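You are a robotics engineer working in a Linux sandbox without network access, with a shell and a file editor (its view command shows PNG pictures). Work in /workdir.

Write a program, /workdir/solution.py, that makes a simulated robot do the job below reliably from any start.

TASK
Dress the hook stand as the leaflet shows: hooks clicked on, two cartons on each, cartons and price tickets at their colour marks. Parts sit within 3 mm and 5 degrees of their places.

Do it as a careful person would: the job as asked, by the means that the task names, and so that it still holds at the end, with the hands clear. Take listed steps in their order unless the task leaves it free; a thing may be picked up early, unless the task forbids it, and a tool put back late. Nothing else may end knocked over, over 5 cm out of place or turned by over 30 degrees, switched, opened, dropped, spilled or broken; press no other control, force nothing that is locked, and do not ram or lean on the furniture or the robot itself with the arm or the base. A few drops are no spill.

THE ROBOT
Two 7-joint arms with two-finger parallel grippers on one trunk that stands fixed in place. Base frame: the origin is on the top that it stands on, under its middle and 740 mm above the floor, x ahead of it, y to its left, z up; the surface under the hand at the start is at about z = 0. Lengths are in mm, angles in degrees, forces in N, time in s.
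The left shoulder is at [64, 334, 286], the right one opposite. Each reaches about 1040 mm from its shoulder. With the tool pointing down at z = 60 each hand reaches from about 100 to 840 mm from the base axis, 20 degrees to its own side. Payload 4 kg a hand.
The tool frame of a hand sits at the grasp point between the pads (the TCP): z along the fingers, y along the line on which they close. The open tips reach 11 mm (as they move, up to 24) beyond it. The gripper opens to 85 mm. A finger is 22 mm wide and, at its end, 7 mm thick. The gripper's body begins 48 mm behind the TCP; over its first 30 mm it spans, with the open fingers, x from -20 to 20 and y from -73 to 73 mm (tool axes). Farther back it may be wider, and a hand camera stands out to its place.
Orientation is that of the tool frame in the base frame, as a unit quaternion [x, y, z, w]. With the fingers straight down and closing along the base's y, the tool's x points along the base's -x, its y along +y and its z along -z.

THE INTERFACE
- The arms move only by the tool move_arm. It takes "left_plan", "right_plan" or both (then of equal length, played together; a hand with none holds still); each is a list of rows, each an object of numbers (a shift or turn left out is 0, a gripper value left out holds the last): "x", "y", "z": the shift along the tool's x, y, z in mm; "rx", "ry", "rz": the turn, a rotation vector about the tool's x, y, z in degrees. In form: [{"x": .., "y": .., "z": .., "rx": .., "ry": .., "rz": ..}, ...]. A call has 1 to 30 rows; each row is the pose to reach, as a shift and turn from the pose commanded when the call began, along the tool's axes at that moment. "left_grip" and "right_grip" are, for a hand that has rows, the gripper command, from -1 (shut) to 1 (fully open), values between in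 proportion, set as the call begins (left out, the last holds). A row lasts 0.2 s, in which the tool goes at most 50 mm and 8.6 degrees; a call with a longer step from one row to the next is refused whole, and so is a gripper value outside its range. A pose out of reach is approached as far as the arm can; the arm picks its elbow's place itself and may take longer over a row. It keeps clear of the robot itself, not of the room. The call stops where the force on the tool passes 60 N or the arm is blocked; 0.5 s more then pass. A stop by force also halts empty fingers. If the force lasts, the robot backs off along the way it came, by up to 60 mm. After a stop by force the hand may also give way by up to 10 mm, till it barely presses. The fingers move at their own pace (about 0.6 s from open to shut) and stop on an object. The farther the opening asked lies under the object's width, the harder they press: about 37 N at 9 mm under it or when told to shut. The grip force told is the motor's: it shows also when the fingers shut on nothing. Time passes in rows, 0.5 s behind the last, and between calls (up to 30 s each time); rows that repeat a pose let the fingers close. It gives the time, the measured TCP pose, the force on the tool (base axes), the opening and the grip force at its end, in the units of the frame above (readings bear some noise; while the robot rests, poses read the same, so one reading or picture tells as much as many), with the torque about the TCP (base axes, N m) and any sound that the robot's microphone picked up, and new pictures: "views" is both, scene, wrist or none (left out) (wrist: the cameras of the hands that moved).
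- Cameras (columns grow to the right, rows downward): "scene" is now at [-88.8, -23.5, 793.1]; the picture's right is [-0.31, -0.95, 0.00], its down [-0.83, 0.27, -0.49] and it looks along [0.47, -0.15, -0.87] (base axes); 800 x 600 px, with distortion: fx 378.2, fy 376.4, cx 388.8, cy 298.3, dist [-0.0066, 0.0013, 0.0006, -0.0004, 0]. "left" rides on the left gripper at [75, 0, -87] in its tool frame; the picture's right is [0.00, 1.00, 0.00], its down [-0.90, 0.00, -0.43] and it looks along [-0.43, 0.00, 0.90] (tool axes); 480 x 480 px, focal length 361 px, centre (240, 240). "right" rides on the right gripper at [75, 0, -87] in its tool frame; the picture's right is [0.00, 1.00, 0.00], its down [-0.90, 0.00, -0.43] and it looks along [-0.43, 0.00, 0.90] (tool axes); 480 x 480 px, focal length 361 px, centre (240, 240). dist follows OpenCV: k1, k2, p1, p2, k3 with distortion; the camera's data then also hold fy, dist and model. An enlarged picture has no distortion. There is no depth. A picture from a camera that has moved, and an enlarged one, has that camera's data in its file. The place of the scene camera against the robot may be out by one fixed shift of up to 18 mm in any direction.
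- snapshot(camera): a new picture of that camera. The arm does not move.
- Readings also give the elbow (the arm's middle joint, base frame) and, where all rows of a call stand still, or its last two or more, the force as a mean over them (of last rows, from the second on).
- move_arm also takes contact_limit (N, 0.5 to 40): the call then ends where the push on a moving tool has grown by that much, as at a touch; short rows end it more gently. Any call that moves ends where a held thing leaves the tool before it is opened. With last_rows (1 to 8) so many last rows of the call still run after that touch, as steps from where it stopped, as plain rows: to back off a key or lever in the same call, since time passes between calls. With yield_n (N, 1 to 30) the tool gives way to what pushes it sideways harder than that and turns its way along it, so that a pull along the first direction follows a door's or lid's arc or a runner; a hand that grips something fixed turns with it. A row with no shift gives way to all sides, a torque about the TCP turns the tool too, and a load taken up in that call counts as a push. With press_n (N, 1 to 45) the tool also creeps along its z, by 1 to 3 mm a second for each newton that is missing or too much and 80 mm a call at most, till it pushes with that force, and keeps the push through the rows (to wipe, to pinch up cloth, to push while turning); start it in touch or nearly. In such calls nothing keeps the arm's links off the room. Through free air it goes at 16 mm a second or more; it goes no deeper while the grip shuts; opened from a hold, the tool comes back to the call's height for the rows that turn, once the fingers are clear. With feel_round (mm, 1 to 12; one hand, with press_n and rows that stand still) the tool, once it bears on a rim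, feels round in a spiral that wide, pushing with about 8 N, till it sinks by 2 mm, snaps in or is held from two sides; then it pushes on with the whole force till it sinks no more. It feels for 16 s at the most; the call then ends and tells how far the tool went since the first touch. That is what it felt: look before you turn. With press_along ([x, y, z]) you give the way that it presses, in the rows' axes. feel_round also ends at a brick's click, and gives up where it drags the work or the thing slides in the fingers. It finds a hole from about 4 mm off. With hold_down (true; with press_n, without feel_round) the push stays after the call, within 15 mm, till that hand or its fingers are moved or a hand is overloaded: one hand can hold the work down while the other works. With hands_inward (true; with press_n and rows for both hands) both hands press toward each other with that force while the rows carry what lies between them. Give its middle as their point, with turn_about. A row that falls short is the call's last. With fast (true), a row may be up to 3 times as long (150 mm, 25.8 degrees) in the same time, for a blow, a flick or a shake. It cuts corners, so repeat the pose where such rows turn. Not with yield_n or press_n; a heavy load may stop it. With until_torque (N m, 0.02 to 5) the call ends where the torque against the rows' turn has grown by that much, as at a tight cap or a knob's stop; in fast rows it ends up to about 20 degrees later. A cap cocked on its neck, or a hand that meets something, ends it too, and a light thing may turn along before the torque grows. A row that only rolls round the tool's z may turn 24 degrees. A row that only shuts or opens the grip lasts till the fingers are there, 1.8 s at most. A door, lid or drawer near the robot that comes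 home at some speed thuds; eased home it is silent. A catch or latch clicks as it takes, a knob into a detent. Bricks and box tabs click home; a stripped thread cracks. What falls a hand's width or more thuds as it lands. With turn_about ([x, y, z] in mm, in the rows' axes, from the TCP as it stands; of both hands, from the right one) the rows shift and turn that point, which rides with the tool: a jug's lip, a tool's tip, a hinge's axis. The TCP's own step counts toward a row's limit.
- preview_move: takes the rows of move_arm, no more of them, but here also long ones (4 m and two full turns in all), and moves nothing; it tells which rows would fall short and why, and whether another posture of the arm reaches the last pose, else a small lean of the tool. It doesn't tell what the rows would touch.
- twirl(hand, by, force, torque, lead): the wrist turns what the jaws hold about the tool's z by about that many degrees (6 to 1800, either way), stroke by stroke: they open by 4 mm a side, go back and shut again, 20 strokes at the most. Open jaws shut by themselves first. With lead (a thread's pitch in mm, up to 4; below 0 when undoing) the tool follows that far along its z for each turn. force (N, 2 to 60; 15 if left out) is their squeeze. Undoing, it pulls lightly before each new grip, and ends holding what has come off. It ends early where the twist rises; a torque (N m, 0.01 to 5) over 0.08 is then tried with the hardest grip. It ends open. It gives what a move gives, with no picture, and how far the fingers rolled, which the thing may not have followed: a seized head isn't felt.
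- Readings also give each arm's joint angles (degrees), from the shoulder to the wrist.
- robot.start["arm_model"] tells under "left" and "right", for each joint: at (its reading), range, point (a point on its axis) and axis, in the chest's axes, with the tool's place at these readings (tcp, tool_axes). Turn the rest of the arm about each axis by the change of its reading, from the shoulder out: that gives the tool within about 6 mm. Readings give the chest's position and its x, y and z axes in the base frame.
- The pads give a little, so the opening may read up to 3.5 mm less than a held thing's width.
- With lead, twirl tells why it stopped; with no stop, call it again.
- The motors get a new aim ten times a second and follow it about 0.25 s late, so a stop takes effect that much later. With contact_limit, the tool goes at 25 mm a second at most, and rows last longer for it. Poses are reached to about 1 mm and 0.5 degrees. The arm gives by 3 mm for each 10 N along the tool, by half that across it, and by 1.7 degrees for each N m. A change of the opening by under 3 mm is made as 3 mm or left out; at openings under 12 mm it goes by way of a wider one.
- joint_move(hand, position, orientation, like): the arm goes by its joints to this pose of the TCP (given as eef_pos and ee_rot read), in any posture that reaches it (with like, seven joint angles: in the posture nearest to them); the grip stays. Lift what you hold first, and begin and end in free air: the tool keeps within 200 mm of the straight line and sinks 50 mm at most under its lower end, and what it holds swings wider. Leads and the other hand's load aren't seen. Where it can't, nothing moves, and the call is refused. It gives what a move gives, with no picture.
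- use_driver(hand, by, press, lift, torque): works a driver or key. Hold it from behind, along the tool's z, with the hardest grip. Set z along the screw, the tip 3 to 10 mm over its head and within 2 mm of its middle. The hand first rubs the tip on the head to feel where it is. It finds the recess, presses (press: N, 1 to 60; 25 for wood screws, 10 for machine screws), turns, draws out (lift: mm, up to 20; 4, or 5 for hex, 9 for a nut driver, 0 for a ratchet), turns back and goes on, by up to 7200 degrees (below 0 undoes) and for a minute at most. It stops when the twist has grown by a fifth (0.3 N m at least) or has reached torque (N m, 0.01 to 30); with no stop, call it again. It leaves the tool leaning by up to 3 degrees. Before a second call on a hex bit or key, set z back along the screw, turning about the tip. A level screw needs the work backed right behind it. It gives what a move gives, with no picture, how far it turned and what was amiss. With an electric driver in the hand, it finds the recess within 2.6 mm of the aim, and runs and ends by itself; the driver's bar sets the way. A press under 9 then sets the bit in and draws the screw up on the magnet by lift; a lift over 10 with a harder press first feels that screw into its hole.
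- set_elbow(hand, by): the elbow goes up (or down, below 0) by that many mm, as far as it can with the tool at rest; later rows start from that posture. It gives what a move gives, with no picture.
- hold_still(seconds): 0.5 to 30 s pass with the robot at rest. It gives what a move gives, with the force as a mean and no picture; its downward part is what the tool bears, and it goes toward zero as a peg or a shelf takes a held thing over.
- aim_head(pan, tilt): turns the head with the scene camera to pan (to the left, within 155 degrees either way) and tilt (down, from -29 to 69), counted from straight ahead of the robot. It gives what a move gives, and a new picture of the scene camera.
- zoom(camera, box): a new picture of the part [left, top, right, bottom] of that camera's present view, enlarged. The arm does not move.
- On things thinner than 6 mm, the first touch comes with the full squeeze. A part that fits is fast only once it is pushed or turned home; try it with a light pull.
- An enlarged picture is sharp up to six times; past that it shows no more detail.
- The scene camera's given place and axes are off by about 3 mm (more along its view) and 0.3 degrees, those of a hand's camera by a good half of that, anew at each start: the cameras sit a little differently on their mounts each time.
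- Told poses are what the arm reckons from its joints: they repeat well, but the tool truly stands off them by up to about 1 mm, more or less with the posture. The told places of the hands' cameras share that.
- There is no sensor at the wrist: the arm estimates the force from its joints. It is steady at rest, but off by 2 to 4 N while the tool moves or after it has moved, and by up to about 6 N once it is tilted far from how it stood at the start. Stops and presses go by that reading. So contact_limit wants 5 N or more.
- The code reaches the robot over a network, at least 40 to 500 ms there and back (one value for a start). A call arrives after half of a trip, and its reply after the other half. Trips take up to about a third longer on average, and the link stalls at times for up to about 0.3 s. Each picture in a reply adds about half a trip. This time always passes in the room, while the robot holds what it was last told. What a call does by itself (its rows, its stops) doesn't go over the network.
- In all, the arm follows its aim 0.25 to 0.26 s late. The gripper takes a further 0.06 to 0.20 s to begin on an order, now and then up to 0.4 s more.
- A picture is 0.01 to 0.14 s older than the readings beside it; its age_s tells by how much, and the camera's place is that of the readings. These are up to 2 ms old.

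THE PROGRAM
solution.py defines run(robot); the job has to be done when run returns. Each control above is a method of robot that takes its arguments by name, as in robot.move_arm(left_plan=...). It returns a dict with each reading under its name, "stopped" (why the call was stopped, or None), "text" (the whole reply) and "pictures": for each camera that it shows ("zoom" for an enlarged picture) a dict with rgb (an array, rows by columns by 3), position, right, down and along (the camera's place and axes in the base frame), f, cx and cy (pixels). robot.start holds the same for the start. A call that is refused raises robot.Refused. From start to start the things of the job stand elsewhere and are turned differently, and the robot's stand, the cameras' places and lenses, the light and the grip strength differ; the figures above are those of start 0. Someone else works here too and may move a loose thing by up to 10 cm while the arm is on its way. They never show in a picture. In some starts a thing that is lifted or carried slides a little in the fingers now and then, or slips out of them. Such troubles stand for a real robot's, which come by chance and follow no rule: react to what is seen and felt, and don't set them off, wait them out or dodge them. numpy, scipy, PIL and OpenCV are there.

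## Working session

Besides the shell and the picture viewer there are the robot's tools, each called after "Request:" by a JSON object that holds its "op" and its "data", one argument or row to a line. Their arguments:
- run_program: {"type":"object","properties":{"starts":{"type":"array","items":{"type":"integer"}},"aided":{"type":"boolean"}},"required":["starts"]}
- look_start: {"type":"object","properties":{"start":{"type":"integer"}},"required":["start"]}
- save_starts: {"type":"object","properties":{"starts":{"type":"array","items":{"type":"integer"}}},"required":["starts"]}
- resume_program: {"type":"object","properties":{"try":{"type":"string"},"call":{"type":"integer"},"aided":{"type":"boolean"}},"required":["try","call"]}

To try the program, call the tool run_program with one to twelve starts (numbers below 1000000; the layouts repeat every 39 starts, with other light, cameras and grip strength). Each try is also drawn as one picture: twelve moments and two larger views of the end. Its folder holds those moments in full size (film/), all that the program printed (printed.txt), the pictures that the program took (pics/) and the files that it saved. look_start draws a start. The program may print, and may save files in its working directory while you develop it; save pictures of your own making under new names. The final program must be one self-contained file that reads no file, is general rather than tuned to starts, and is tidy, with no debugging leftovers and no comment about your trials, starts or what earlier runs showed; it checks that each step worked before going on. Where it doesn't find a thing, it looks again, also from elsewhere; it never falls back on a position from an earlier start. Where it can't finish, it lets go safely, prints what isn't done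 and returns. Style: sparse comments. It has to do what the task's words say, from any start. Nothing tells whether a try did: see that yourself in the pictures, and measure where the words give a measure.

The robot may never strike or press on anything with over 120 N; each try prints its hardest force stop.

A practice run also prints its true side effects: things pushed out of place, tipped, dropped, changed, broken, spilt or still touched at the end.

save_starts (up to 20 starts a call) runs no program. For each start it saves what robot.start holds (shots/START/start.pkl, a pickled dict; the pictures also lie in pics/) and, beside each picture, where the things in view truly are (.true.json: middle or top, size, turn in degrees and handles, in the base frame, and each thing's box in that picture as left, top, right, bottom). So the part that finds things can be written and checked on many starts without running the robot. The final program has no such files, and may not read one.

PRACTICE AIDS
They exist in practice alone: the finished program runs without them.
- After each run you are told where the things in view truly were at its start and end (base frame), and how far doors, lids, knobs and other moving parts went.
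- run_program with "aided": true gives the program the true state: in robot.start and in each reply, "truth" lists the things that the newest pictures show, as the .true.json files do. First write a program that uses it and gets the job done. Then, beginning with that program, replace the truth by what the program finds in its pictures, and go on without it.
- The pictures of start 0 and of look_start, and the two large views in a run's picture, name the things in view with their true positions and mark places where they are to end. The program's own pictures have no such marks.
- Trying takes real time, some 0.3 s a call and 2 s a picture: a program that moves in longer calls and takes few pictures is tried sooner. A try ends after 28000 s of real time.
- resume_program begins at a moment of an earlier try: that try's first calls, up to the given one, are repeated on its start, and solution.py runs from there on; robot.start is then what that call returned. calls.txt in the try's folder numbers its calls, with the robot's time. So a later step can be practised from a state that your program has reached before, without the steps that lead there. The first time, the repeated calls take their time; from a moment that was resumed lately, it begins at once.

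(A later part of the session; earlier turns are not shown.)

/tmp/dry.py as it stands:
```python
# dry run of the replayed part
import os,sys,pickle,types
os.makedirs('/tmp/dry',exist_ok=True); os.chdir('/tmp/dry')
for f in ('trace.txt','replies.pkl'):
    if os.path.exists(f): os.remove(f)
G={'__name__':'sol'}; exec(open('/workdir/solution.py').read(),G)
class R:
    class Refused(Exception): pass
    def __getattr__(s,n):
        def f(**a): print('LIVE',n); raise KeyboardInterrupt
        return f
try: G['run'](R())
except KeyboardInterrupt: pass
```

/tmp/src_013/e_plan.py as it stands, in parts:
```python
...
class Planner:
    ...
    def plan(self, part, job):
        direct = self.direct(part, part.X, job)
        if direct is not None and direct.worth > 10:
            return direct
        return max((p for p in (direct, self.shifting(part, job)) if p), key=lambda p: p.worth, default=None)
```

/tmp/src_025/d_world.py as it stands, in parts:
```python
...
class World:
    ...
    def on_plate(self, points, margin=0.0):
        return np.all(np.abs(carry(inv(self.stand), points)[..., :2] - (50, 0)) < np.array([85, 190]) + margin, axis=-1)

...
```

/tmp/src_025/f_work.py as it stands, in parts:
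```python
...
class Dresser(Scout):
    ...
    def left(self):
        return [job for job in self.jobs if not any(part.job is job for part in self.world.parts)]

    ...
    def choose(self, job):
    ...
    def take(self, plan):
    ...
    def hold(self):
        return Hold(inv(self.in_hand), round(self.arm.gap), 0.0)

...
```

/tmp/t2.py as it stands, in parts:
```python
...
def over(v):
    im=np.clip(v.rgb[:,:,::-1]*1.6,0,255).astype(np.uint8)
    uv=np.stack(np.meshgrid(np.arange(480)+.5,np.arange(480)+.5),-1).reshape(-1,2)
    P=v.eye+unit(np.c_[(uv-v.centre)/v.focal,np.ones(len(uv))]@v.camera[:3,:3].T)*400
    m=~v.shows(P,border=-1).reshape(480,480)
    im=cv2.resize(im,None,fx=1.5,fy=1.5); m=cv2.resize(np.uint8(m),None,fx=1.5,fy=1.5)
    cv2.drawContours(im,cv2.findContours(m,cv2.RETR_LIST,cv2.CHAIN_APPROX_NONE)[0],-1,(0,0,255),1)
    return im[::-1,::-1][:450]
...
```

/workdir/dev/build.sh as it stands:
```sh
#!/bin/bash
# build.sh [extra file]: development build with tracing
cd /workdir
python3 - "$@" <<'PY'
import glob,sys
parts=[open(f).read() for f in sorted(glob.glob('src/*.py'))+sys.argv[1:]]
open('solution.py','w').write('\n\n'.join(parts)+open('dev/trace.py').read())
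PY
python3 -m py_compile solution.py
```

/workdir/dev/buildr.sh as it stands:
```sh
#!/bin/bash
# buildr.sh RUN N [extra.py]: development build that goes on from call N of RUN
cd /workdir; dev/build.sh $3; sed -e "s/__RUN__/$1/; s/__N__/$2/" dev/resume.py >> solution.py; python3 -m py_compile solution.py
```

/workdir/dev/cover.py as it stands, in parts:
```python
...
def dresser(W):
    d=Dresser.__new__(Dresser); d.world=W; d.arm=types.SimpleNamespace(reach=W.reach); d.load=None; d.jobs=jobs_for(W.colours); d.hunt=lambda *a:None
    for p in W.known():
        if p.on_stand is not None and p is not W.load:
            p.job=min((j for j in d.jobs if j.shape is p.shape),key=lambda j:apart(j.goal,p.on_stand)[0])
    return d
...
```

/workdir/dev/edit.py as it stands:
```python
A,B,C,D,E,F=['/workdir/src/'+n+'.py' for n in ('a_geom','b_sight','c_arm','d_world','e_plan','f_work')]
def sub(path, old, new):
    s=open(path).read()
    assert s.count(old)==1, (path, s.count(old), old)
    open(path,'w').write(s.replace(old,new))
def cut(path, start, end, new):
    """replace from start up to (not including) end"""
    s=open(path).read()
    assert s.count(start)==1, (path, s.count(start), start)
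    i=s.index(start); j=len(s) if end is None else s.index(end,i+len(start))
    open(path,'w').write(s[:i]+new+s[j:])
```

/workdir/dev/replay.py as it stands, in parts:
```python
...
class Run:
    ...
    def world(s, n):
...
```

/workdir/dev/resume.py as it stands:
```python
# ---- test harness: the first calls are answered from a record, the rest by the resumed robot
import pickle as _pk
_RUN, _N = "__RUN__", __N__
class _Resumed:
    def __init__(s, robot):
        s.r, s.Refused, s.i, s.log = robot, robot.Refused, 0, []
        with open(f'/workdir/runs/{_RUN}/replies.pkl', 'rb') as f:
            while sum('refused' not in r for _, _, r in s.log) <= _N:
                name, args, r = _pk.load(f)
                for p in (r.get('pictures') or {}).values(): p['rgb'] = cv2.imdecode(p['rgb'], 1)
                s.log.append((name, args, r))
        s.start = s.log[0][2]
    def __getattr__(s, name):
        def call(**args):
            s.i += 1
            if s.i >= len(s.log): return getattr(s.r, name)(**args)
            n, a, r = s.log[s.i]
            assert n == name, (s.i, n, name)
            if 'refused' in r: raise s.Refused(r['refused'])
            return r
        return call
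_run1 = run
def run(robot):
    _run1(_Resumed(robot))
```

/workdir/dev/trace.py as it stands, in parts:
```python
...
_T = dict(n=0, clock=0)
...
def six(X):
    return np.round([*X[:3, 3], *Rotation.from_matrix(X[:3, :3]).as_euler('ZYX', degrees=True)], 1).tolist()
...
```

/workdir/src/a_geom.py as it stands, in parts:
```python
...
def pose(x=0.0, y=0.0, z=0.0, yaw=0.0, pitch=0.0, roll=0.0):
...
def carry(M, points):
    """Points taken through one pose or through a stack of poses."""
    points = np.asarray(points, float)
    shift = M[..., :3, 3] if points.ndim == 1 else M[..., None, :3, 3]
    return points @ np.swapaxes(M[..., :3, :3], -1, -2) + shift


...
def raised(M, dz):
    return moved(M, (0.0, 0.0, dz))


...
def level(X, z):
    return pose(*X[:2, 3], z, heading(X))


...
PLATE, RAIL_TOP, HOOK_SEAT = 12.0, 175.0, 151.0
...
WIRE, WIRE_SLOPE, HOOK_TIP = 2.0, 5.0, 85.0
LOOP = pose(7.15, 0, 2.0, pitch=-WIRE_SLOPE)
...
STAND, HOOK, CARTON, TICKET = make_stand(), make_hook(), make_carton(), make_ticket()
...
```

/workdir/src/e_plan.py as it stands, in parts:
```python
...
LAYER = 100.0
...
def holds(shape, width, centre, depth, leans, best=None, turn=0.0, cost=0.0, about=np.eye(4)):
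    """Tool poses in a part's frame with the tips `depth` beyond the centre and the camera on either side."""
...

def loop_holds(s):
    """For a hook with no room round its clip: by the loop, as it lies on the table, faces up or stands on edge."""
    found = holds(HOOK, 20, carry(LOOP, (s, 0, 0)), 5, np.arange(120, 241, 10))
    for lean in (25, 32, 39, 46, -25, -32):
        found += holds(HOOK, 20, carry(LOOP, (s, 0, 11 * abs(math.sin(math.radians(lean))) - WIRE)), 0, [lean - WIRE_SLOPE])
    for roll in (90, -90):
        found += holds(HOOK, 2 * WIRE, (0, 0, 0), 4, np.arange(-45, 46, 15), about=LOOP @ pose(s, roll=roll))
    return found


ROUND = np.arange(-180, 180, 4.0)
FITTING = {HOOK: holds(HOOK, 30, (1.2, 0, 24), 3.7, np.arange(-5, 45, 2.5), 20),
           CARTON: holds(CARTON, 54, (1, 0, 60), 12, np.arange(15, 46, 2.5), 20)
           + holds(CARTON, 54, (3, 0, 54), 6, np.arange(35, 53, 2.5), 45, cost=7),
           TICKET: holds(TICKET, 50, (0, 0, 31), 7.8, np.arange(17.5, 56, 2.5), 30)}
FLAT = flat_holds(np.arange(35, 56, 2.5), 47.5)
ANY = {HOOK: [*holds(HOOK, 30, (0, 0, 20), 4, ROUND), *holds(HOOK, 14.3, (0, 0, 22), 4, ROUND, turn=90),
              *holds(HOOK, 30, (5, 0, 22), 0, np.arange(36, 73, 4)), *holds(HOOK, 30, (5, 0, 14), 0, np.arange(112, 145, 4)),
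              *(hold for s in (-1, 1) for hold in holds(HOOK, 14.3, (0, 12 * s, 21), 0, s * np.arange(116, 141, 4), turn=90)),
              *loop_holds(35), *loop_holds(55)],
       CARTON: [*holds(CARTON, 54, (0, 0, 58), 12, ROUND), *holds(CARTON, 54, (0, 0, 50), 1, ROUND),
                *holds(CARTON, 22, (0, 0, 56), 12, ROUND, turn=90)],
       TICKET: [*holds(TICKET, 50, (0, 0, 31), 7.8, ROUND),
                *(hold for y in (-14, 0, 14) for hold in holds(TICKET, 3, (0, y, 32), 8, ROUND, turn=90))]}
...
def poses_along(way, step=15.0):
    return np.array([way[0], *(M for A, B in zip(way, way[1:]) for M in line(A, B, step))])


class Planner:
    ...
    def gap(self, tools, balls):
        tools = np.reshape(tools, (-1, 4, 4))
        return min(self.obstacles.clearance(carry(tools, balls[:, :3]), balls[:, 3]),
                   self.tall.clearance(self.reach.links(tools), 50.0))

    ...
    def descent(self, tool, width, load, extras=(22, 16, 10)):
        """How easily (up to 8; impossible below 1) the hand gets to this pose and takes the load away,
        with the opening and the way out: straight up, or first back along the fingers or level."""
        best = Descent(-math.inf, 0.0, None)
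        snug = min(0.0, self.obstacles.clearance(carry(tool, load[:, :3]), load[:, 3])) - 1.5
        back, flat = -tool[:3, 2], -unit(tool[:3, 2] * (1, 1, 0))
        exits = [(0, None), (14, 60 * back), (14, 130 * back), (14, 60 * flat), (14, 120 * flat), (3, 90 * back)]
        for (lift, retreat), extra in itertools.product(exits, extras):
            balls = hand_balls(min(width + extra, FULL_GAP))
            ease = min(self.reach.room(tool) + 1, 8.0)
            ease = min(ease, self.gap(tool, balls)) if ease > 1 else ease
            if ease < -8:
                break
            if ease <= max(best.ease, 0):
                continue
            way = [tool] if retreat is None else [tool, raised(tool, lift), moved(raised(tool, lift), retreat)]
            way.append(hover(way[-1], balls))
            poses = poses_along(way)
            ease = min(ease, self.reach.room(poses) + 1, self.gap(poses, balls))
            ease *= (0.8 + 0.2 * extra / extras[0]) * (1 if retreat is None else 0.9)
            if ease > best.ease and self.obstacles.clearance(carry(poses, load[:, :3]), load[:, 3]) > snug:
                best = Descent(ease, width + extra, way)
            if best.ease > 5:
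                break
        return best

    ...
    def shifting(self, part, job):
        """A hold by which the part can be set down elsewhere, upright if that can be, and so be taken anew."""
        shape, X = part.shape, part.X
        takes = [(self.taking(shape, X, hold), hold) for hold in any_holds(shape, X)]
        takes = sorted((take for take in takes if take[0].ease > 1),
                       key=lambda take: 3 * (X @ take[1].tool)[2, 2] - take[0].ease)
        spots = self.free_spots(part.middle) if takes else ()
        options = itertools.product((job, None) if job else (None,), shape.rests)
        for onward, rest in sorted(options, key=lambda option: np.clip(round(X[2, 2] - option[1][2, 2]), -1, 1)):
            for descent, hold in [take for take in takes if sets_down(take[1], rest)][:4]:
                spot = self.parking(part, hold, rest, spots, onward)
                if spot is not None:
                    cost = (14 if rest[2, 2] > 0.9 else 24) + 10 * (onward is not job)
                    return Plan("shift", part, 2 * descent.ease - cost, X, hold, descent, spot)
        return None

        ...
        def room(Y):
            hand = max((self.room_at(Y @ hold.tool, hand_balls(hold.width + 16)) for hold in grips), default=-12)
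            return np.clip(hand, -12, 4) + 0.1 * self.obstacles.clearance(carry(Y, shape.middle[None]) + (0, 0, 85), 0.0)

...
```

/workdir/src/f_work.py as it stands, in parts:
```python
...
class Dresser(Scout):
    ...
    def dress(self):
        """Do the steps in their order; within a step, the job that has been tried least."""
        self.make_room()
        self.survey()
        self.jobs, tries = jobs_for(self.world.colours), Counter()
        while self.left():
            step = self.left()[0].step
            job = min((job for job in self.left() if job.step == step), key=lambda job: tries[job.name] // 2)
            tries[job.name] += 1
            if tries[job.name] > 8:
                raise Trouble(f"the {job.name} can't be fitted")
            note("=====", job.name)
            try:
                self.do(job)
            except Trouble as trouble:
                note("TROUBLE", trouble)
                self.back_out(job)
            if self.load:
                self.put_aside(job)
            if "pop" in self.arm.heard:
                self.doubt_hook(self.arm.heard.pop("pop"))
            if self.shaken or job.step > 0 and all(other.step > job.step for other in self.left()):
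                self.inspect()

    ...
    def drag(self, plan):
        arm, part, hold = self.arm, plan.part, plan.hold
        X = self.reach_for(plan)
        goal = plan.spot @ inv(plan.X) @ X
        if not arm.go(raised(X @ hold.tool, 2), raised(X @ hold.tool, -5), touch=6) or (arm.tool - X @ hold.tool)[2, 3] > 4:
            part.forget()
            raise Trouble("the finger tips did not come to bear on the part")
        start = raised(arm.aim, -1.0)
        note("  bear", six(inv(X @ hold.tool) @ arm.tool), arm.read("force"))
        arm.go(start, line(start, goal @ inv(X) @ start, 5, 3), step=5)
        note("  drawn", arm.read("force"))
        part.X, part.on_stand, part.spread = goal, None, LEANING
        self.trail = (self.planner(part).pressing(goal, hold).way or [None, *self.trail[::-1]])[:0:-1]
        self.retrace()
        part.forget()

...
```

View /workdir/runs/027_start4/film.png

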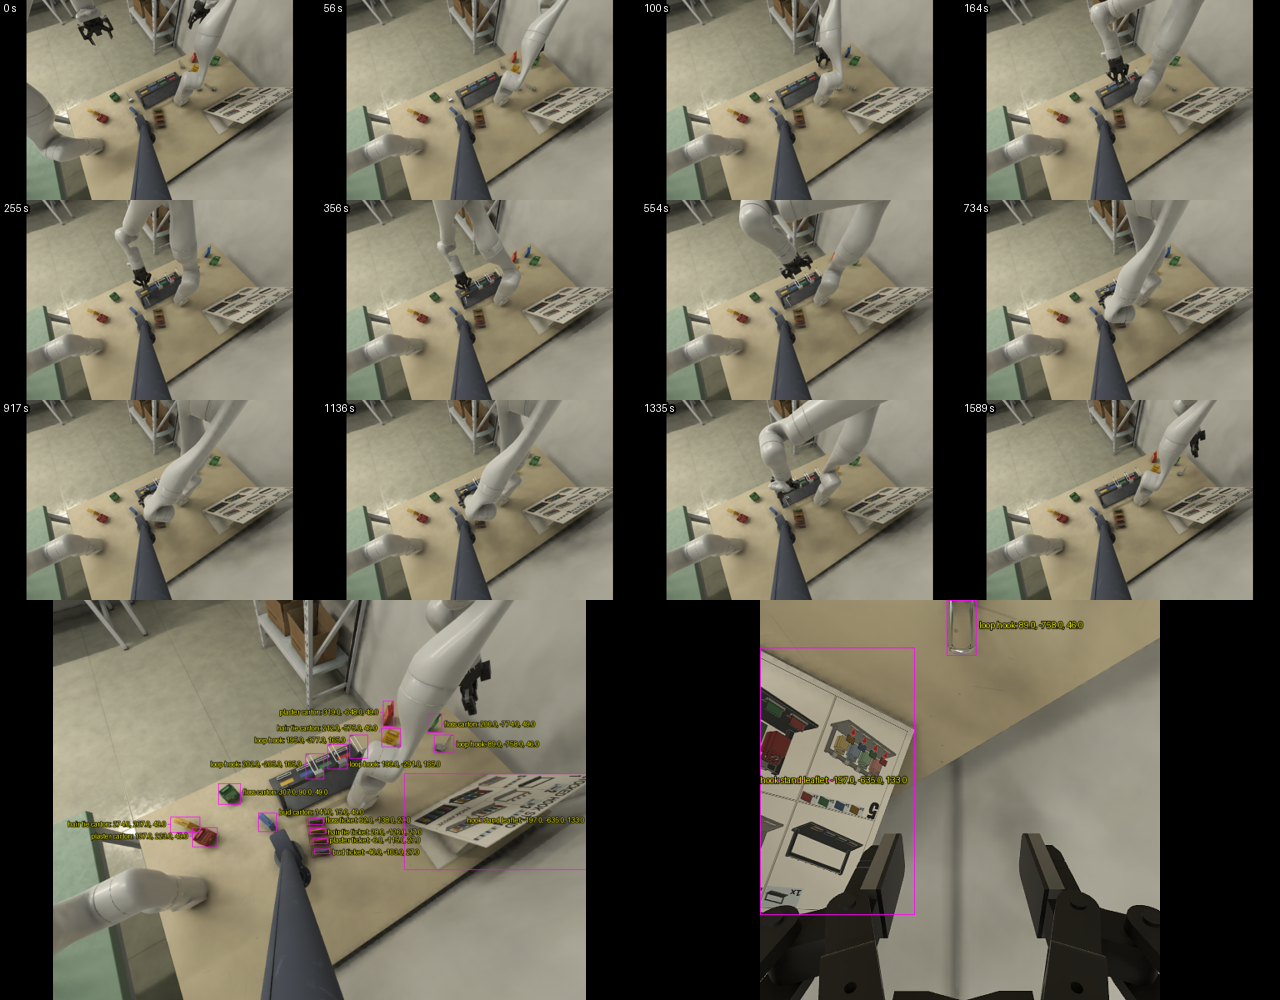

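```bash
cd /workdir && awk -F'[][ ]+' '$2>=100 && $2<=150' runs/027_start4/trace.txt | grep -vE "  try|study" | cut -c1-190 | head -60; grep -E "bear|drawn" runs/027_start4/trace.txt | cut -c1-150; awk -F'[][ ]+' '$2>=545' runs/027_start4/trace.txt | grep -E "=====|dropped|made out|TROUBLE|trouble|plan |lost|  !|load|gap" | cut -c1-170
```

```text
[100  175.3] ===== hook at the yellow mark
[100  175.3] plan fit metal [-0.2, -618.0, 0.5, 23.9, 5.6, -0.2] 8.8 [0.0, -5.0, 180.0] (52, 2) None
[109  188.0] travel 1 [3.5, -615.4, 135.0, 23.8, 0.3, 179.7] [1.5 0.3] [-81.  14.  24. 130.  -9.  37. 136.]
[109  188.0]   part [-0.1, -619.2, 0.3, 24.0, 5.2, -0.4] [  0.88 130.     0.68] 1.2
[111  193.8]   gap 30.0 26.5 [0.6 0.3]
[113  196.6]   load False [0.6, 0.5, -0.3, 0.1, -2.7, -0.1] [  0.88 138.     0.71] 1
[124  209.6]   ! stopped in row 6 (right hand): the held thing left the tool; the commanded pose is now the measured one ['heard: thud']
[124  209.6] trouble stopped in row 6 (right hand): the held thing left the tool; the commanded pose is now the measured one
[125  211.2] dropped [ 153. -120.    0.]
[127  213.2] travel 1 [267.2, -119.7, 333.3, -0.2, 9.5, -179.9] [0.4 0.3] [ 30.   4. -10.  98.  -6.  85. -39.]
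[127  213.2] stand [154.5, -249.4, -0.3, 0.2, 0.0, 0.0] [  0.79 746.     0.94] 0 47.0
[127  213.2]   examine hook at the yellow mark [-1.2, -0.7, 2.2, -0.0, 3.0, 0.8] [  0.34 145.     0.15] 7
[127  213.2] ===== hook at the yellow mark
[129  215.2] travel 1 [334.9, -118.0, 225.4, 0.1, 4.6, 179.8] [0.5 0.2] [ 28.  14.  -9. 107.  -0.  63. -36.]
[132  220.7] travel 1 [258.1, 50.7, 167.1, 89.9, 34.3, 179.9] [0.6 0.2] [ 62.  49. -18.  70.  21.  97.   9.]
[137  229.4] travel 1 [55.4, -115.1, 204.0, -179.9, 19.5, -180.0] [1.1 0.1] [ 93.   2. -24. 130.  21.  59.  51.]
[137  229.4]   made out 284 metal [186.1, -101.7, 26.6, -174.8, 4.6, -87.4]
[137  229.4] plan drag metal [186.1, -101.7, 26.6, -174.8, 4.6, -87.4] -42.6 [150.1, -3.3, 94.4] (6.0, 2) [231.2, -126.6, 26.6, -174.8, 4.6, -87.4]
[145  245.4] travel 2 [181.0, -105.9, 141.0, 0.2, 25.1, -180.0] [1.2 0. ] [ 52.  22.  14. 123. -24.  59. -21.]
[145  245.4]   part [185.9, -101.3, 26.7, -174.5, 4.6, -88.3] [  0.75 124.     0.66] 0.7
[146  249.7]   ! stopped in row 4 (right hand): the force on the tool changed by as much as was asked; the commanded pose now lies on the row's line, as far along as t []
[146  249.7]   bear [0.4, -0.2, -0.8, -0.1, 0.1, -0.1] [ 1.2 -3.3  0.5]
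[147  252.9]   drawn [-1.1 -2.7 -0.1]
[146  249.7]   bear [0.4, -0.2, -0.8, -0.1, 0.1, -0.1] [ 1.2 -3.3  0.5]
[147  252.9]   drawn [-1.1 -2.7 -0.1]
[182  308.9]   bear [0.0, -0.2, -0.7, 0.0, 0.2, -0.1] [ 1.2 -1.5 -0.4]
[183  311.5]   drawn [ 0.  -1.2 -0.9]
[207  352.9]   bear [0.7, -0.1, -0.6, 0.1, -0.0, -0.1] [ 1.1 -0.8  1.6]
[208  355.5]   drawn [ 1.1 -1.5 -1. ]
[239  413.0]   bear [0.4, -0.5, -0.1, -0.0, -0.1, -0.3] [ 1.8 -0.6  1.1]
[240  415.6]   drawn [-0.6 -1.  -1.2]
[280  486.4]   bear [1.3, -0.5, 1.3, 0.2, 0.1, 0.2] [ 0.5 -0.4  0.8]
[281  489.2]   drawn [-1.7 -1.9 -1.7]
[318  546.8]   bear [2.2, -0.2, 1.3, 0.0, 0.3, -0.2] [ 0.4 -0.7  0.3]
[319  549.8]   drawn [-0.2 -1.1 -0.8]
[356  611.0]   bear [-0.2, 0.2, 0.2, 0.2, 0.3, -0.0] [ 0.4 -2.7  1.6]
[357  614.2]   drawn [ 0.1 -0.6 -0.9]
[521 1087.6]   bear [1.2, -0.6, -0.1, 0.1, 0.1, -0.2] [ 0.3 -2.9  1. ]
[522 1091.2]   drawn [-1.  -0.9  0.2]
[548 1192.1]   ! stopped in row 3 (right hand): the force on the tool changed by as much as was asked; the commanded pose now lies on the row's line, as far along as t []
[551 1196.1] ===== hook at the yellow mark
[569 1227.0]   made out 284 metal [186.7, -99.2, 27.9, 173.8, 5.9, -90.7]
[569 1227.0] plan shift metal [186.7, -99.2, 27.9, 173.8, 5.9, -90.7] -18.1 [30.1, -4.3, -92.5] (14.0, 2) [33.7, -722.5, 15.5, -52.1, 4.0, -90.0]
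[576 1244.1]   gap 3.6 22.8 [0.4 0.4]
[578 1246.9]   load False [2.0, 4.7, 0.3, -4.8, -0.4, -0.4] [ 0.86 58.    0.68] 1
[578 1246.9] TROUBLE there is no clear way
[586 1314.9]   ! stopped in row 3 (right hand): the force on the tool changed by as much as was asked; the commanded pose now lies on the row's line, as far along as t []
[589 1318.5] ===== hook at the yellow mark
[602 1337.2]   made out 284 metal [185.0, -100.2, 27.3, 173.8, 5.2, -91.4]
[602 1337.2] plan shift metal [185.0, -100.2, 27.3, 173.8, 5.2, -91.4] -15.6 [30.1, -4.3, -92.5] (20.0, 2) [33.7, -722.5, 15.5, -52.1, 4.0, -90.0]
[607 1349.0]   gap 4.0 22.8 [2.  0.2]
[609 1351.8]   load False [0.8, 0.9, 0.7, -2.6, -0.1, -0.9] [ 0.83 64.    0.63] 78
[622 1372.7]   load False [2.0, -11.3, -0.9, 10.7, 0.5, -1.3] [ 0.81 94.    0.59] 78
[624 1377.5]   ! stopped in row 1 (right hand): the force on the tool changed by as much as was asked; the commanded pose now lies on the row's line, as far along as t []
[627 1382.0]   lost metal [33.7, -722.5, 15.5, -52.1, 4.0, -90.0] [  0.25 130.     0.19]
[727 1576.3]   made out 284 metal [78.3, -766.7, 7.0, -132.2, -89.5, -5.6]
[727 1576.3] plan shift metal [78.3, -766.7, 7.0, -132.2, -89.5, -5.6] 2.0 [-180.0, -48.0, -180.0] (52, 2) [29.3, -738.9, 0.6, -2.1, 5.0, 0.0]
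[729 1585.1]   lost metal [78.3, -766.7, 7.0, -132.2, -89.5, -5.6] [  0.39 144.     0.64]
[729 1585.1] TROUBLE the part has gone
```

```bash
cd /workdir && grep -hE "bear|drawn|plan drag" runs/019_*/trace.txt runs/020_*/trace.txt runs/022_*/trace.txt | cut -c1-170 | head -40; python3 - <<'E'
import sys; sys.path.insert(0,'dev')
from edit import *
cut(E,"def loop_holds(s):","ROUND = ",'''def loop_holds(s):
    """For a hook with no room round its clip: by the loop, as it lies on the table, faces up or stands on edge."""
    found = holds(HOOK, 20, carry(LOOP, (s, 0, 0)), 5, np.arange(120, 241, 10), cost=2)
    for lean in (25, 32, 39, 46, -25, -32):
        centre = carry(LOOP, (s, 0, 11 * abs(math.sin(math.radians(lean))) - WIRE))
        found += holds(HOOK, 20, centre, 0, [lean - WIRE_SLOPE], cost=2)
    for roll in (90, -90):
        found += holds(HOOK, 2 * WIRE, (0, 0, 0), 4, np.arange(-45, 46, 15), cost=4, about=LOOP @ pose(s, roll=roll))
    return found


def clip_holds():
    """Across each of the clip's three widths, from all round; and by its corners, to turn it over."""
    found = holds(HOOK, 30, (0, 0, 20), 4, ROUND) + holds(HOOK, 14.3, (0, 0, 22), 4, ROUND, turn=90)
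    found += holds(HOOK, 28, (0, 0, 0), 3, ROUND, about=pose(z=14, roll=90))
    found += holds(HOOK, 30, (5, 0, 22), 0, np.arange(36, 73, 4), cost=2)
    found += holds(HOOK, 30, (5, 0, 14), 0, np.arange(112, 145, 4), cost=2)
    for side in (1, -1):
        found += holds(HOOK, 14.3, (0, 12 * side, 21), 0, side * np.arange(116, 141, 4), turn=90, cost=4)
    return found


''')
cut(E,"ANY = {HOOK:","       CARTON: [*holds(CARTON, 54, (0, 0, 58)","ANY = {HOOK: clip_holds() + loop_holds(35) + loop_holds(55),\n")
sub(E,"key=lambda take: 3 * (X @ take[1].tool)[2, 2] - take[0].ease)","key=lambda take: 3 * (X @ take[1].tool)[2, 2] - take[0].ease + take[1].cost)")
sub(E,"""            poses = poses_along(way)
            ease = min(ease, self.reach.room(poses) + 1, self.gap(poses, balls))
""","""            poses = poses_along([*way, raised(way[-1], overhang)])
            ease = min(ease, self.reach.room(poses_along(way)) + 1, self.gap(poses, balls))
""")
sub(E,"""        exits = [(0, None),""","""        overhang = (RAIL_TOP - LAYER) * self.world.on_plate(tool[:3, 3], 60)
        exits = [(0, None),""")
sub(E,"""with the opening and the way out: straight up, or first back along the fingers or level.\"\"\"""","""with the opening and the way out: straight up, or first back along the fingers or level, never ending under the rail.\"\"\"""")
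sub(F,"start = raised(arm.aim, -1.0)","start = raised(arm.aim, -2.5)")
sub(F,"if tries[job.name] > 8:","if tries[job.name] > 14:")
E
cat > /tmp/h4.py <<'E'
import sys,time; sys.path.insert(0,'/workdir/dev')
from cover import *
r=Run('027_start4')
for X in (pose(186.1, -101.7, 26.6, -174.8, 4.6, -87.4),pose(204.0, -105.1, 26.6, 162.3, 2.0, -90.6),pose(190.9, -109.6, 27.5, 167.4, 5.0, -91.1)):
    W=r.world(137); d=dresser(W); job=d.left()[0]
    p=[p for p in W.parts if p.shape is HOOK and p.on_stand is None][0]; p.X=X
    for i in range(5):
        t=time.time(); plan=d.choose(job); print(plan.action,round(plan.worth,1),six(plan.hold.tool),plan.hold.width,len(plan.descent.way),plan.spot is not None and six(plan.spot),round(time.time()-t,1))
        if plan.action=='fit': break
        p.X=plan.spot
E
UPTO=140 python3 /tmp/h4.py
```

```text
[194  611.0] plan drag metal [81.6, -395.7, -0.2, -38.1, 4.3, -0.6] -46.8 [-5.9, 40.8, -178.5] (6.0, 2) [96.5, -420.7, -0.2, -38.1, 4.3, -0.6]
[ 66  161.4] plan drag metal [90.8, -485.4, 0.2, -6.5, 4.8, 0.2] -43.1 [19.9, 40.6, 177.5] (6.0, 2) [105.6, -430.4, 0.2, -6.5, 4.8, 0.2]
[ 68  173.0]   bear [-0.9, 0.7, -0.1, 0.0, -0.0, -0.3] [-2.2  3.3  4.1]
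[ 69  176.4]   drawn [-1.8  1.3  0.6]
[ 76  204.4] plan drag metal [91.0, -481.7, 0.3, -7.9, 4.7, -0.2] -44.1 [-20.2, 40.7, -177.4] (6.0, 2) [125.5, -414.2, 0.3, -32.9, 4.7, -0.2]
[ 78  219.6]   bear [0.4, -0.5, -1.0, 0.0, -0.0, -0.4] [-0.7  0.6  0.8]
[ 79  222.2]   drawn [-3.1  0.8  1.6]
[ 84  236.2] plan drag metal [113.8, -472.1, 0.5, 8.2, 4.5, 1.0] -53.3 [19.5, 41.2, 176.5] (6.0, 2) [113.8, -447.1, 0.5, 8.2, 4.5, 1.0]
[ 86  249.5]   bear [-2.1, -0.7, 0.5, -0.2, 0.1, 0.3] [-2.5  0.1  4.2]
[ 87  251.5]   drawn [-3.3 -1.4  4.6]
[469 1334.0] plan drag green [343.7, -224.2, 12.6, -97.6, -88.2, 106.7] -50.0 [-164.9, 32.1, 23.9] (6.0, 4) [371.4, -205.4, 12.6, -122.6, -88.2, 106.7]
[473 1364.8]   bear [-1.1, 1.0, -1.8, -0.2, 0.2, -0.1] [-0.2  1.9  1.8]
[474 1367.0]   drawn [-2.   1.8  1.8]
replay ended: KeyboardInterrupt()
shift -9.6 [-9.8, -18.5, 14.0, 152.0, 0.0, 90.0] 28 4 [82.8, -718.2, 15.5, -154.8, 4.0, -90.0] 1.9
shift -1.2 [-0.0, -16.1, 34.6, 90.0, -52.0, 180.0] 14.3 2 [60.1, -850.8, 0.6, 90.2, 5.0, 0.0] 0.6
fit 17.5 [3.8, 0.0, 43.9, -180.0, -7.5, -180.0] 30 2 False 0.0
shift -9.6 [-5.8, -20.1, 14.0, 164.0, 0.0, 90.0] 28 4 [111.5, 169.4, 15.5, -129.8, 4.0, -90.0] 2.3
shift -1.2 [-0.0, -16.1, 34.6, 90.0, -52.0, 180.0] 14.3 2 [100.1, 109.2, 0.6, 90.2, 5.0, 0.0] 0.9
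fit 20.0 [1.2, 0.0, 44.0, 0.0, 0.0, 180.0] 30 2 False 0.1
shift -9.6 [-12.3, -16.9, 14.0, 144.0, 0.0, 90.0] 28 4 [82.8, -718.2, 15.5, -154.8, 4.0, -90.0] 2.1
shift -1.2 [-0.0, -16.1, 34.6, 90.0, -52.0, 180.0] 14.3 2 [60.1, -850.8, 0.6, 90.2, 5.0, 0.0] 0.6
fit 17.5 [3.8, 0.0, 43.9, -180.0, -7.5, -180.0] 30 2 False 0.0
```

```bash
cd /workdir && cat > /tmp/x_drag.py <<'E'
_take = Dresser.take
def _t(self, plan):
    if _T['n'] >= 137: raise KeyboardInterrupt
    return _take(self, plan)
Dresser.take = _t
_choose = Dresser.choose
def _c(self, job):
    if _T['n'] > 125: ANY[HOOK][:] = [h for h in ANY[HOOK] if h.width != 28 and h.width != 4]
    if _T['n'] > 230: raise KeyboardInterrupt
    return _choose(self, job)
Dresser.choose = _c
_r0 = run
def run(robot):
    try: _r0(robot)
    except KeyboardInterrupt: pass
E
dev/buildr.sh 027_start4 137 /tmp/x_drag.py && python3 /tmp/dry.py && tail -3 /tmp/dry/trace.txt | cut -c1-200
```

```text
LIVE preview_move
LIVE preview_move
calls 137 clock 229.4 cpu 28
[137  229.4]   try 284 0.36 [184.9, -102.1, 27.3, -174.6, 6.1, -85.1] [186.1, -101.7, 26.6, -174.8, 4.6, -87.4] [  0.76 371.     0.58]
[137  229.4]   made out 284 metal [186.1, -101.7, 26.6, -174.8, 4.6, -87.4]
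[137  229.4] plan drag metal [186.1, -101.7, 26.6, -174.8, 4.6, -87.4] -42.6 [150.1, -3.3, 94.4] (6.0, 4) [231.2, -126.6, 26.6, -174.8, 4.6, -87.4]
```

Request:
{"op": "resume_program", "data": {
  "try": "027_start4",
  "call": 137
}}

```text
start 4: the program ran to its end; ended at 293 s after 23 calls; force stops 0; side effects: none; picture: runs/028_start4/film.png
truly, at the start (base frame, mm): plaster carton middle [319.0, -648.0, 49.0], turned 146.0 degrees; plaster carton middle [197.0, 223.0, 49.0], turned 122.0 degrees; plaster ticket middle [-6.0, -115.0, 27.0], turned 71.0 degrees; floss carton middle [307.0, 90.0, 49.0], turned 104.0 degrees; floss carton middle [200.0, -774.0, 49.0], turned -134.0 degrees; floss ticket middle [62.0, -138.0, 27.0], turned 71.0 degrees; bud carton middle [308.0, -788.0, 49.0], turned 139.0 degrees; bud carton middle [141.0, 15.0, 49.0], turned 19.0 degrees; bud ticket middle [-40.0, -103.0, 27.0], turned 71.0 degrees; hair tie carton middle [274.0, 267.0, 49.0], turned 40.0 degrees; hair tie carton middle [212.0, -575.0, 49.0], turned -148.0 degrees; hair tie ticket middle [28.0, -126.0, 27.0], turned 71.0 degrees; loop hook middle [334.0, -531.0, 11.0], turned 73.0 degrees; loop hook middle [94.0, -519.0, 11.0], turned 81.0 degrees; loop hook middle [37.0, -602.0, 11.0], turned 114.0 degrees; loop hook middle [274.0, 1.0, 11.0], turned 93.0 degrees
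truly, at the end (base frame, mm): plaster carton middle [197.0, 223.0, 49.0], turned 122.0 degrees; plaster ticket middle [-6.0, -115.0, 27.0], turned 71.0 degrees; floss carton middle [307.0, 90.0, 49.0], turned 104.0 degrees; floss carton middle [200.0, -774.0, 49.0], turned -134.0 degrees; floss ticket middle [62.0, -138.0, 27.0], turned 71.0 degrees; bud carton middle [141.0, 15.0, 49.0], turned 19.0 degrees; bud ticket middle [-40.0, -103.0, 27.0], turned 71.0 degrees; hair tie carton middle [274.0, 267.0, 49.0], turned 40.0 degrees; hair tie ticket middle [28.0, -126.0, 27.0], turned 71.0 degrees; loop hook middle [194.0, -379.0, 165.0], turned 89.0 degrees; loop hook middle [166.0, -134.0, 18.0], turned 100.0 degrees; loop hook middle [194.0, -293.0, 165.0], turned 90.0 degrees; ticket holder middle [11.0, -120.0, 8.0], turned 71.0 degrees; hook stand middle [205.0, -250.0, 90.0], turned 90.0 degrees
calls 160 clock 293.4 cpu 39
```

```bash
cd /workdir && awk -F'[][ ]+' '$2>=137' runs/028_start4/trace.txt | grep -E "=====|dropped|made out|TROUBLE|trouble|plan |lost|bear|drawn|load|gap" | cut -c1-170; dev/buildr.sh 027_start4 137
```

```text
[137  229.4]   made out 284 metal [186.1, -101.7, 26.6, -174.8, 4.6, -87.4]
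[137  229.4] plan drag metal [186.1, -101.7, 26.6, -174.8, 4.6, -87.4] -42.6 [150.1, -3.3, 94.4] (6.0, 4) [231.2, -126.6, 26.6, -174.8, 4.6, -87.4]
[141  263.5]   lost metal [186.1, -101.7, 26.6, -174.8, 4.6, -87.4] [  0.03 125.    -0.17]
[141  263.5] TROUBLE the part has gone
[142  265.4] ===== hook at the yellow mark
[157  286.1]   made out 284 metal [199.7, -127.4, 40.1, -170.1, 12.1, 179.7]
[157  286.1] plan shift metal [199.7, -127.4, 40.1, -170.1, 12.1, 179.7] -13.3 [180.0, -24.0, -0.0] (52, 4) [33.0, -740.1, 28.9, 0.2, 13.0, 180.0]
```

Request:
{"op": "resume_program", "data": {
  "try": "027_start4",
  "call": 137
}}

```text
start 4: the program ran to its end; ended at 2316 s after 1049 calls; force stops 0; side effects: none; picture: runs/029_start4/film.png
truly, at the start (base frame, mm): plaster carton middle [319.0, -648.0, 49.0], turned 146.0 degrees; plaster carton middle [197.0, 223.0, 49.0], turned 122.0 degrees; plaster ticket middle [-6.0, -115.0, 27.0], turned 71.0 degrees; floss carton middle [307.0, 90.0, 49.0], turned 104.0 degrees; floss carton middle [200.0, -774.0, 49.0], turned -134.0 degrees; floss ticket middle [62.0, -138.0, 27.0], turned 71.0 degrees; bud carton middle [308.0, -788.0, 49.0], turned 139.0 degrees; bud carton middle [141.0, 15.0, 49.0], turned 19.0 degrees; bud ticket middle [-40.0, -103.0, 27.0], turned 71.0 degrees; hair tie carton middle [274.0, 267.0, 49.0], turned 40.0 degrees; hair tie carton middle [212.0, -575.0, 49.0], turned -148.0 degrees; hair tie ticket middle [28.0, -126.0, 27.0], turned 71.0 degrees; loop hook middle [334.0, -531.0, 11.0], turned 73.0 degrees; loop hook middle [94.0, -519.0, 11.0], turned 81.0 degrees; loop hook middle [37.0, -602.0, 11.0], turned 114.0 degrees; loop hook middle [274.0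, 1.0, 11.0], turned 93.0 degrees
truly, at the end (base frame, mm): plaster carton middle [319.0, -648.0, 49.0], turned 146.0 degrees; plaster carton middle [183.0, -379.0, 117.0], turned 90.0 degrees; plaster ticket middle [-6.0, -115.0, 27.0], turned 71.0 degrees; floss carton middle [183.0, -293.0, 116.0], turned 90.0 degrees; floss ticket middle [62.0, -138.0, 27.0], turned 71.0 degrees; bud carton middle [185.0, -207.0, 61.0], turned 88.0 degrees; bud carton middle [141.0, 15.0, 49.0], turned 19.0 degrees; bud ticket middle [-40.0, -103.0, 27.0], turned 71.0 degrees; hair tie carton middle [183.0, -121.0, 117.0], turned -90.0 degrees; hair tie ticket middle [28.0, -126.0, 27.0], turned 71.0 degrees; loop hook middle [194.0, -379.0, 165.0], turned 89.0 degrees; loop hook middle [194.0, -121.0, 165.0], turned 90.0 degrees; loop hook middle [76.0, -655.0, 11.0], turned -1.0 degrees; loop hook middle [194.0, -293.0, 165.0], turned 90.0 degrees; hook stand middle [205.0, -250.0, 90.0], turned 90.0 degrees; ticket holder middle [11.0, -120.0, 8.0], turned 71.0 degrees
Stopped: the back blue carton can't be fitted.
Not done: back blue carton, front red carton, front green carton, front blue carton, front yellow carton, red ticket, green ticket, blue ticket, yellow ticket.
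calls 1186 clock 2315.6 cpu 360
```

```bash
cd /workdir && awk -F'[][ ]+' '$2>=137' runs/029_start4/trace.txt | grep -E "=====|dropped|made out|TROUBLE|trouble|aside|plan |lost|bear|drawn|  !|examine" | grep -v "as was asked.*\[\]" | cut -c1-190 | head -100
```

```text
[137  229.4]   made out 284 metal [186.1, -101.7, 26.6, -174.8, 4.6, -87.4]
[137  229.4] plan shift metal [186.1, -101.7, 26.6, -174.8, 4.6, -87.4] -9.6 [152.0, 0.0, 90.0] (50, 4) [82.8, -718.2, 15.5, -154.8, 4.0, -90.0]
[141  263.5]   lost metal [186.1, -101.7, 26.6, -174.8, 4.6, -87.4] [  0.09 113.    -0.13]
[141  263.5] TROUBLE the part has gone
[142  265.4] ===== hook at the yellow mark
[157  287.9]   made out 284 metal [199.6, -127.5, 39.8, -170.1, 11.5, 179.1]
[157  287.9] plan shift metal [199.6, -127.5, 39.8, -170.1, 11.5, 179.1] -14.5 [180.0, -24.0, -0.0] (52, 4) [33.0, -740.1, 28.9, 0.2, 13.0, 180.0]
[182  335.7] plan shift metal [31.1, -740.0, 28.8, 0.4, 12.6, -180.0] -15.4 [180.0, 40.0, -0.0] (52, 2) [309.1, -535.7, 7.2, 25.2, -90.0, 0.0]
[194  358.4]   ! stopped in row 5 (right hand): the held thing left the tool; the commanded pose is now the measured one ['heard: thud']
[194  358.4] TROUBLE stopped in row 5 (right hand): the held thing left the tool; the commanded pose is now the measured one
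[195  360.1] dropped [ 382. -438.    0.]
[195  360.1] ===== hook at the yellow mark
[197  362.6]   lost yellow [210.1, -574.6, -1.4, 121.9, -0.0, -0.1] [  0.31 103.    -0.72]
[206  380.6]   made out 284 metal [230.4, -588.8, 7.1, -68.1, -89.5, -5.7]
[206  380.6] plan shift metal [230.4, -588.8, 7.1, -68.1, -89.5, -5.7] -8.0 [180.0, 68.0, -0.0] (52, 2) [50.0, -740.0, 7.2, -179.8, -90.0, 0.0]
[220  409.6] plan shift metal [50.0, -740.0, 7.2, -179.8, -90.0, 0.0] 1.9 [0.0, 41.0, 180.0] (42, 2) [32.2, -753.1, 0.6, 25.2, 5.0, 0.0]
[223  415.5] TROUBLE the part is not as it seemed
[224  417.2] ===== hook at the yellow mark
[237  443.2]   made out 284 metal [48.8, -739.4, 6.7, -146.5, -89.7, -32.7]
[237  443.2] plan shift metal [48.8, -739.4, 6.7, -146.5, -89.7, -32.7] 2.0 [0.0, 41.0, 180.0] (42, 2) [32.2, -753.1, 0.6, 25.2, 5.0, 0.0]
[256  483.1] plan fit metal [33.5, -755.5, 0.5, 26.4, 4.9, -0.2] 24.0 [0.0, 20.0, 180.0] (52, 2) None
[274  511.7]   examine hook at the yellow mark [0.3, -0.7, 1.5, -0.3, -0.1, -0.5] [  0.97 124.     0.79] 1
[275  514.2]   ! stopped in row 3 (right hand): the force on the tool changed by as much as was asked; the commanded pose now lies on the row's line, as far along as t ['heard: snap']
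[277  516.6] ===== back red carton
[277  516.6] plan fit red [196.1, 223.0, -0.3, 32.5, -0.0, -0.4] 24.0 [0.0, 20.0, 180.0] (76, 2) None
[292  544.4]   examine back red carton [0.9, -0.1, -0.2, -0.5, -0.9, 0.2] [  0.96 134.     0.69] 1
[292  544.4] ===== back green carton
[292  544.4] plan fit green [304.8, 91.0, -0.3, 14.7, -0.3, -0.1] 24.0 [0.0, 20.0, 180.0] (76, 2) None
[307  570.6]   examine back green carton [0.6, -0.1, -0.2, -0.1, -0.9, 0.2] [  0.96 134.     0.61] 1
[307  570.6] ===== back blue carton
[307  570.6] plan fit blue [307.6, -789.0, -1.0, 48.3, -0.1, -0.2] 24.0 [0.0, 20.0, 180.0] (76, 2) None
[324  601.6]   examine back blue carton [20.1, -4.8, 0.7, -0.9, 0.2, 1.1] [  0.2  123.     0.53] 13
[324  601.6] ===== back blue carton
[332  618.5]   made out 372 blue [181.1, -206.8, 12.1, -179.9, -0.1, 0.1]
[332  618.5] plan unhang green [182.4, -292.5, 67.4, 0.1, -0.9, 0.2] 20.1 [0.0, 35.0, 180.0] (70, 2) None
[347  650.4] TROUBLE there is no way to take the part
[348  656.4] ===== back green carton
[348  656.4] plan fit green [260.0, 100.0, 0.0, 0.2, 0.0, 0.0] 24.0 [0.0, 20.0, 180.0] (76, 2) None
[361  680.0]   examine back green carton [-0.2, -0.3, -0.3, -0.5, -0.9, 0.3] [  0.95 134.     0.59] 1
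[361  680.0] ===== back yellow carton
[373  695.9]   made out 372 yellow [223.9, -603.3, 9.9, 121.8, -89.4, -41.7]
[373  695.9] plan fit yellow [272.8, 267.3, -0.4, 130.0, -0.4, -0.2] 24.0 [0.0, 20.0, 180.0] (76, 2) None
[389  729.6]   examine back yellow carton [2.0, 0.2, -0.1, -0.6, -0.9, 0.1] [  0.91 115.     0.66] 1
[389  729.6] ===== back blue carton
[395  737.8]   made out 372 blue [180.5, -206.5, 11.2, 0.2, -0.0, 0.1]
[395  737.8] plan shift blue [180.5, -206.5, 11.2, 0.2, -0.0, 0.1] -10.1 [0.0, 68.0, 180.0] (76, 4) [215.0, 99.8, 11.0, -179.8, -90.0, 0.0]
[403  759.4] TROUBLE there is no clear way
[415  799.5] ===== back blue carton
[415  799.5] plan fit blue [215.0, 99.8, 11.0, -179.8, -90.0, 0.0] 13.6 [0.0, 40.0, 180.0] (76, 2) None
[428  828.8]   examine back blue carton [55.1, 0.6, 3.9, -0.3, 0.6, -0.8] [  0.09 106.     0.6 ] 13
[428  828.8] ===== back blue carton
[443  847.9]   made out 372 blue [181.5, -207.0, 11.2, -1.6, -0.0, -0.3]
[443  847.9] plan shift blue [181.5, -207.0, 11.2, -1.6, -0.0, -0.3] -11.4 [0.0, 68.0, 180.0] (76, 4) [215.0, 99.8, 11.0, -179.8, -90.0, 0.0]
[462  890.4] plan fit blue [215.0, 99.8, 11.0, -179.8, -90.0, 0.0] 13.6 [0.0, 40.0, 180.0] (76, 2) None
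[478  922.4]   examine back blue carton [54.7, 2.3, 4.1, 0.7, 0.6, 0.2] [  0.1  107.     0.58] 13
[478  922.4] ===== back blue carton
[488  935.7]   made out 372 blue [180.7, -206.2, 11.3, -176.0, -0.4, 0.1]
[488  935.7] plan unhang green [181.3, -292.1, 67.3, -0.2, -0.9, 0.3] 19.8 [0.0, 32.5, 180.0] (70, 2) None
[502  969.3] plan unhang yellow [182.7, -119.6, 67.4, -0.3, -0.9, 0.1] 23.5 [0.0, 17.5, 180.0] (76, 2) None
[516 1001.1] TROUBLE there is no way to take the part
[517 1010.4] ===== back yellow carton
[517 1010.4] plan fit yellow [140.0, 140.0, 0.0, 0.3, 0.0, 0.0] 24.0 [0.0, 20.0, 180.0] (76, 2) None
[530 1033.6]   examine back yellow carton [0.8, 0.6, -0.1, 0.5, -0.9, 0.1] [  0.9  122.     0.68] 1
[530 1033.6] ===== back green carton
[530 1033.6] plan fit green [260.0, 100.0, 0.0, 0.3, 0.0, 0.0] 24.0 [0.0, 20.0, 180.0] (76, 2) None
[543 1057.9]   examine back green carton [0.2, 0.1, -0.2, -0.3, -0.9, 0.2] [  0.96 134.     0.62] 1
[543 1057.9] ===== back blue carton
[553 1070.2]   made out 372 blue [181.1, -206.3, 11.4, -176.6, -0.2, 0.1]
[553 1070.2] plan unhang green [181.7, -292.2, 67.5, -0.1, -0.9, 0.2] 18.2 [0.0, 27.5, 180.0] (76, 2) None
[567 1102.0] plan unhang yellow [181.8, -119.7, 67.7, 0.7, -0.9, 0.1] 24.0 [0.0, 20.0, 180.0] (76, 2) None
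[581 1135.0] TROUBLE there is no way to take the part
[582 1144.8] ===== back green carton
[582 1144.8] plan fit green [260.0, 100.0, 0.0, 0.2, 0.0, 0.0] 24.0 [0.0, 20.0, 180.0] (76, 2) None
[596 1169.1]   examine back green carton [0.1, 0.4, -0.2, -0.1, -0.9, 0.2] [  0.95 134.     0.62] 1
[596 1169.1] ===== back yellow carton
[596 1169.1] plan fit yellow [140.0, 140.0, 0.0, 0.2, 0.0, 0.0] 24.0 [0.0, 20.0, 180.0] (76, 2) None
[611 1195.9]   examine back yellow carton [0.3, 0.4, -0.2, 0.4, -0.9, 0.1] [  0.93 121.     0.67] 1
[611 1195.9] ===== back blue carton
[622 1211.7]   made out 372 blue [181.3, -206.5, 11.6, -176.6, -0.4, 0.2]
[622 1211.7] plan unhang green [182.0, -291.9, 67.5, 0.1, -0.9, 0.2] 19.0 [0.0, 27.5, 180.0] (76, 2) None
[638 1246.4] plan unhang yellow [181.5, -119.9, 67.5, 0.7, -0.9, 0.1] 23.6 [0.0, 20.0, 180.0] (76, 2) None
[652 1279.0] TROUBLE there is no way to take the part
[653 1288.0] ===== back yellow carton
[653 1288.0] plan fit yellow [140.0, 140.0, 0.0, 0.2, 0.0, 0.0] 24.0 [0.0, 20.0, 180.0] (76, 2) None
[666 1311.3]   examine back yellow carton [0.3, 0.1, -0.1, 0.3, -0.9, 0.1] [  0.95 121.     0.66] 1
[666 1311.3] ===== back green carton
[666 1311.3] plan fit green [260.0, 100.0, 0.0, 0.2, 0.0, 0.0] 24.0 [0.0, 20.0, 180.0] (76, 2) None
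[679 1336.9]   examine back green carton [-0.1, 0.3, -0.2, -0.4, -0.9, 0.2] [  0.96 134.     0.62] 1
[679 1336.9] ===== back blue carton
[690 1352.1]   made out 372 blue [180.8, -206.3, 11.3, -176.2, -0.2, 0.2]
[690 1352.1] plan unhang yellow [181.2, -120.3, 67.6, 0.6, -0.9, 0.1] 23.7 [0.0, 20.0, 180.0] (76, 2) None
[704 1385.5] plan unhang green [181.6, -292.1, 67.5, -0.2, -0.9, 0.2] 18.4 [0.0, 27.5, 180.0] (76, 2) None
[721 1423.1] plan drag blue [180.6, -205.4, 10.8, -176.4, -0.0, 0.2] -59.2 [-18.6, 55.0, 179.7] (6.0, 4) [195.5, -180.3, 10.8, -176.4, -0.0, 0.2]
[737 1465.5] TROUBLE the finger tips did not come to bear on the part
[741 1471.1] ===== back green carton
[741 1471.1] plan fit green [60.0, -740.0, 0.0, 0.3, 0.0, 0.0] 24.0 [0.0, 20.0, 180.0] (76, 2) None
[768 1525.9]   examine back green carton [0.6, 0.5, -0.2, -0.3, -0.9, 0.2] [  0.96 134.     0.63] 1
[768 1525.9] ===== back yellow carton
[768 1525.9] plan fit yellow [260.0, 100.0, 0.0, 0.3, 0.0, 0.0] 24.0 [0.0, 20.0, 180.0] (76, 2) None
[782 1553.0]   examine back yellow carton [0.2, 0.5, -0.1, 0.4, -0.9, 0.1] [  0.91 121.     0.67] 1
```

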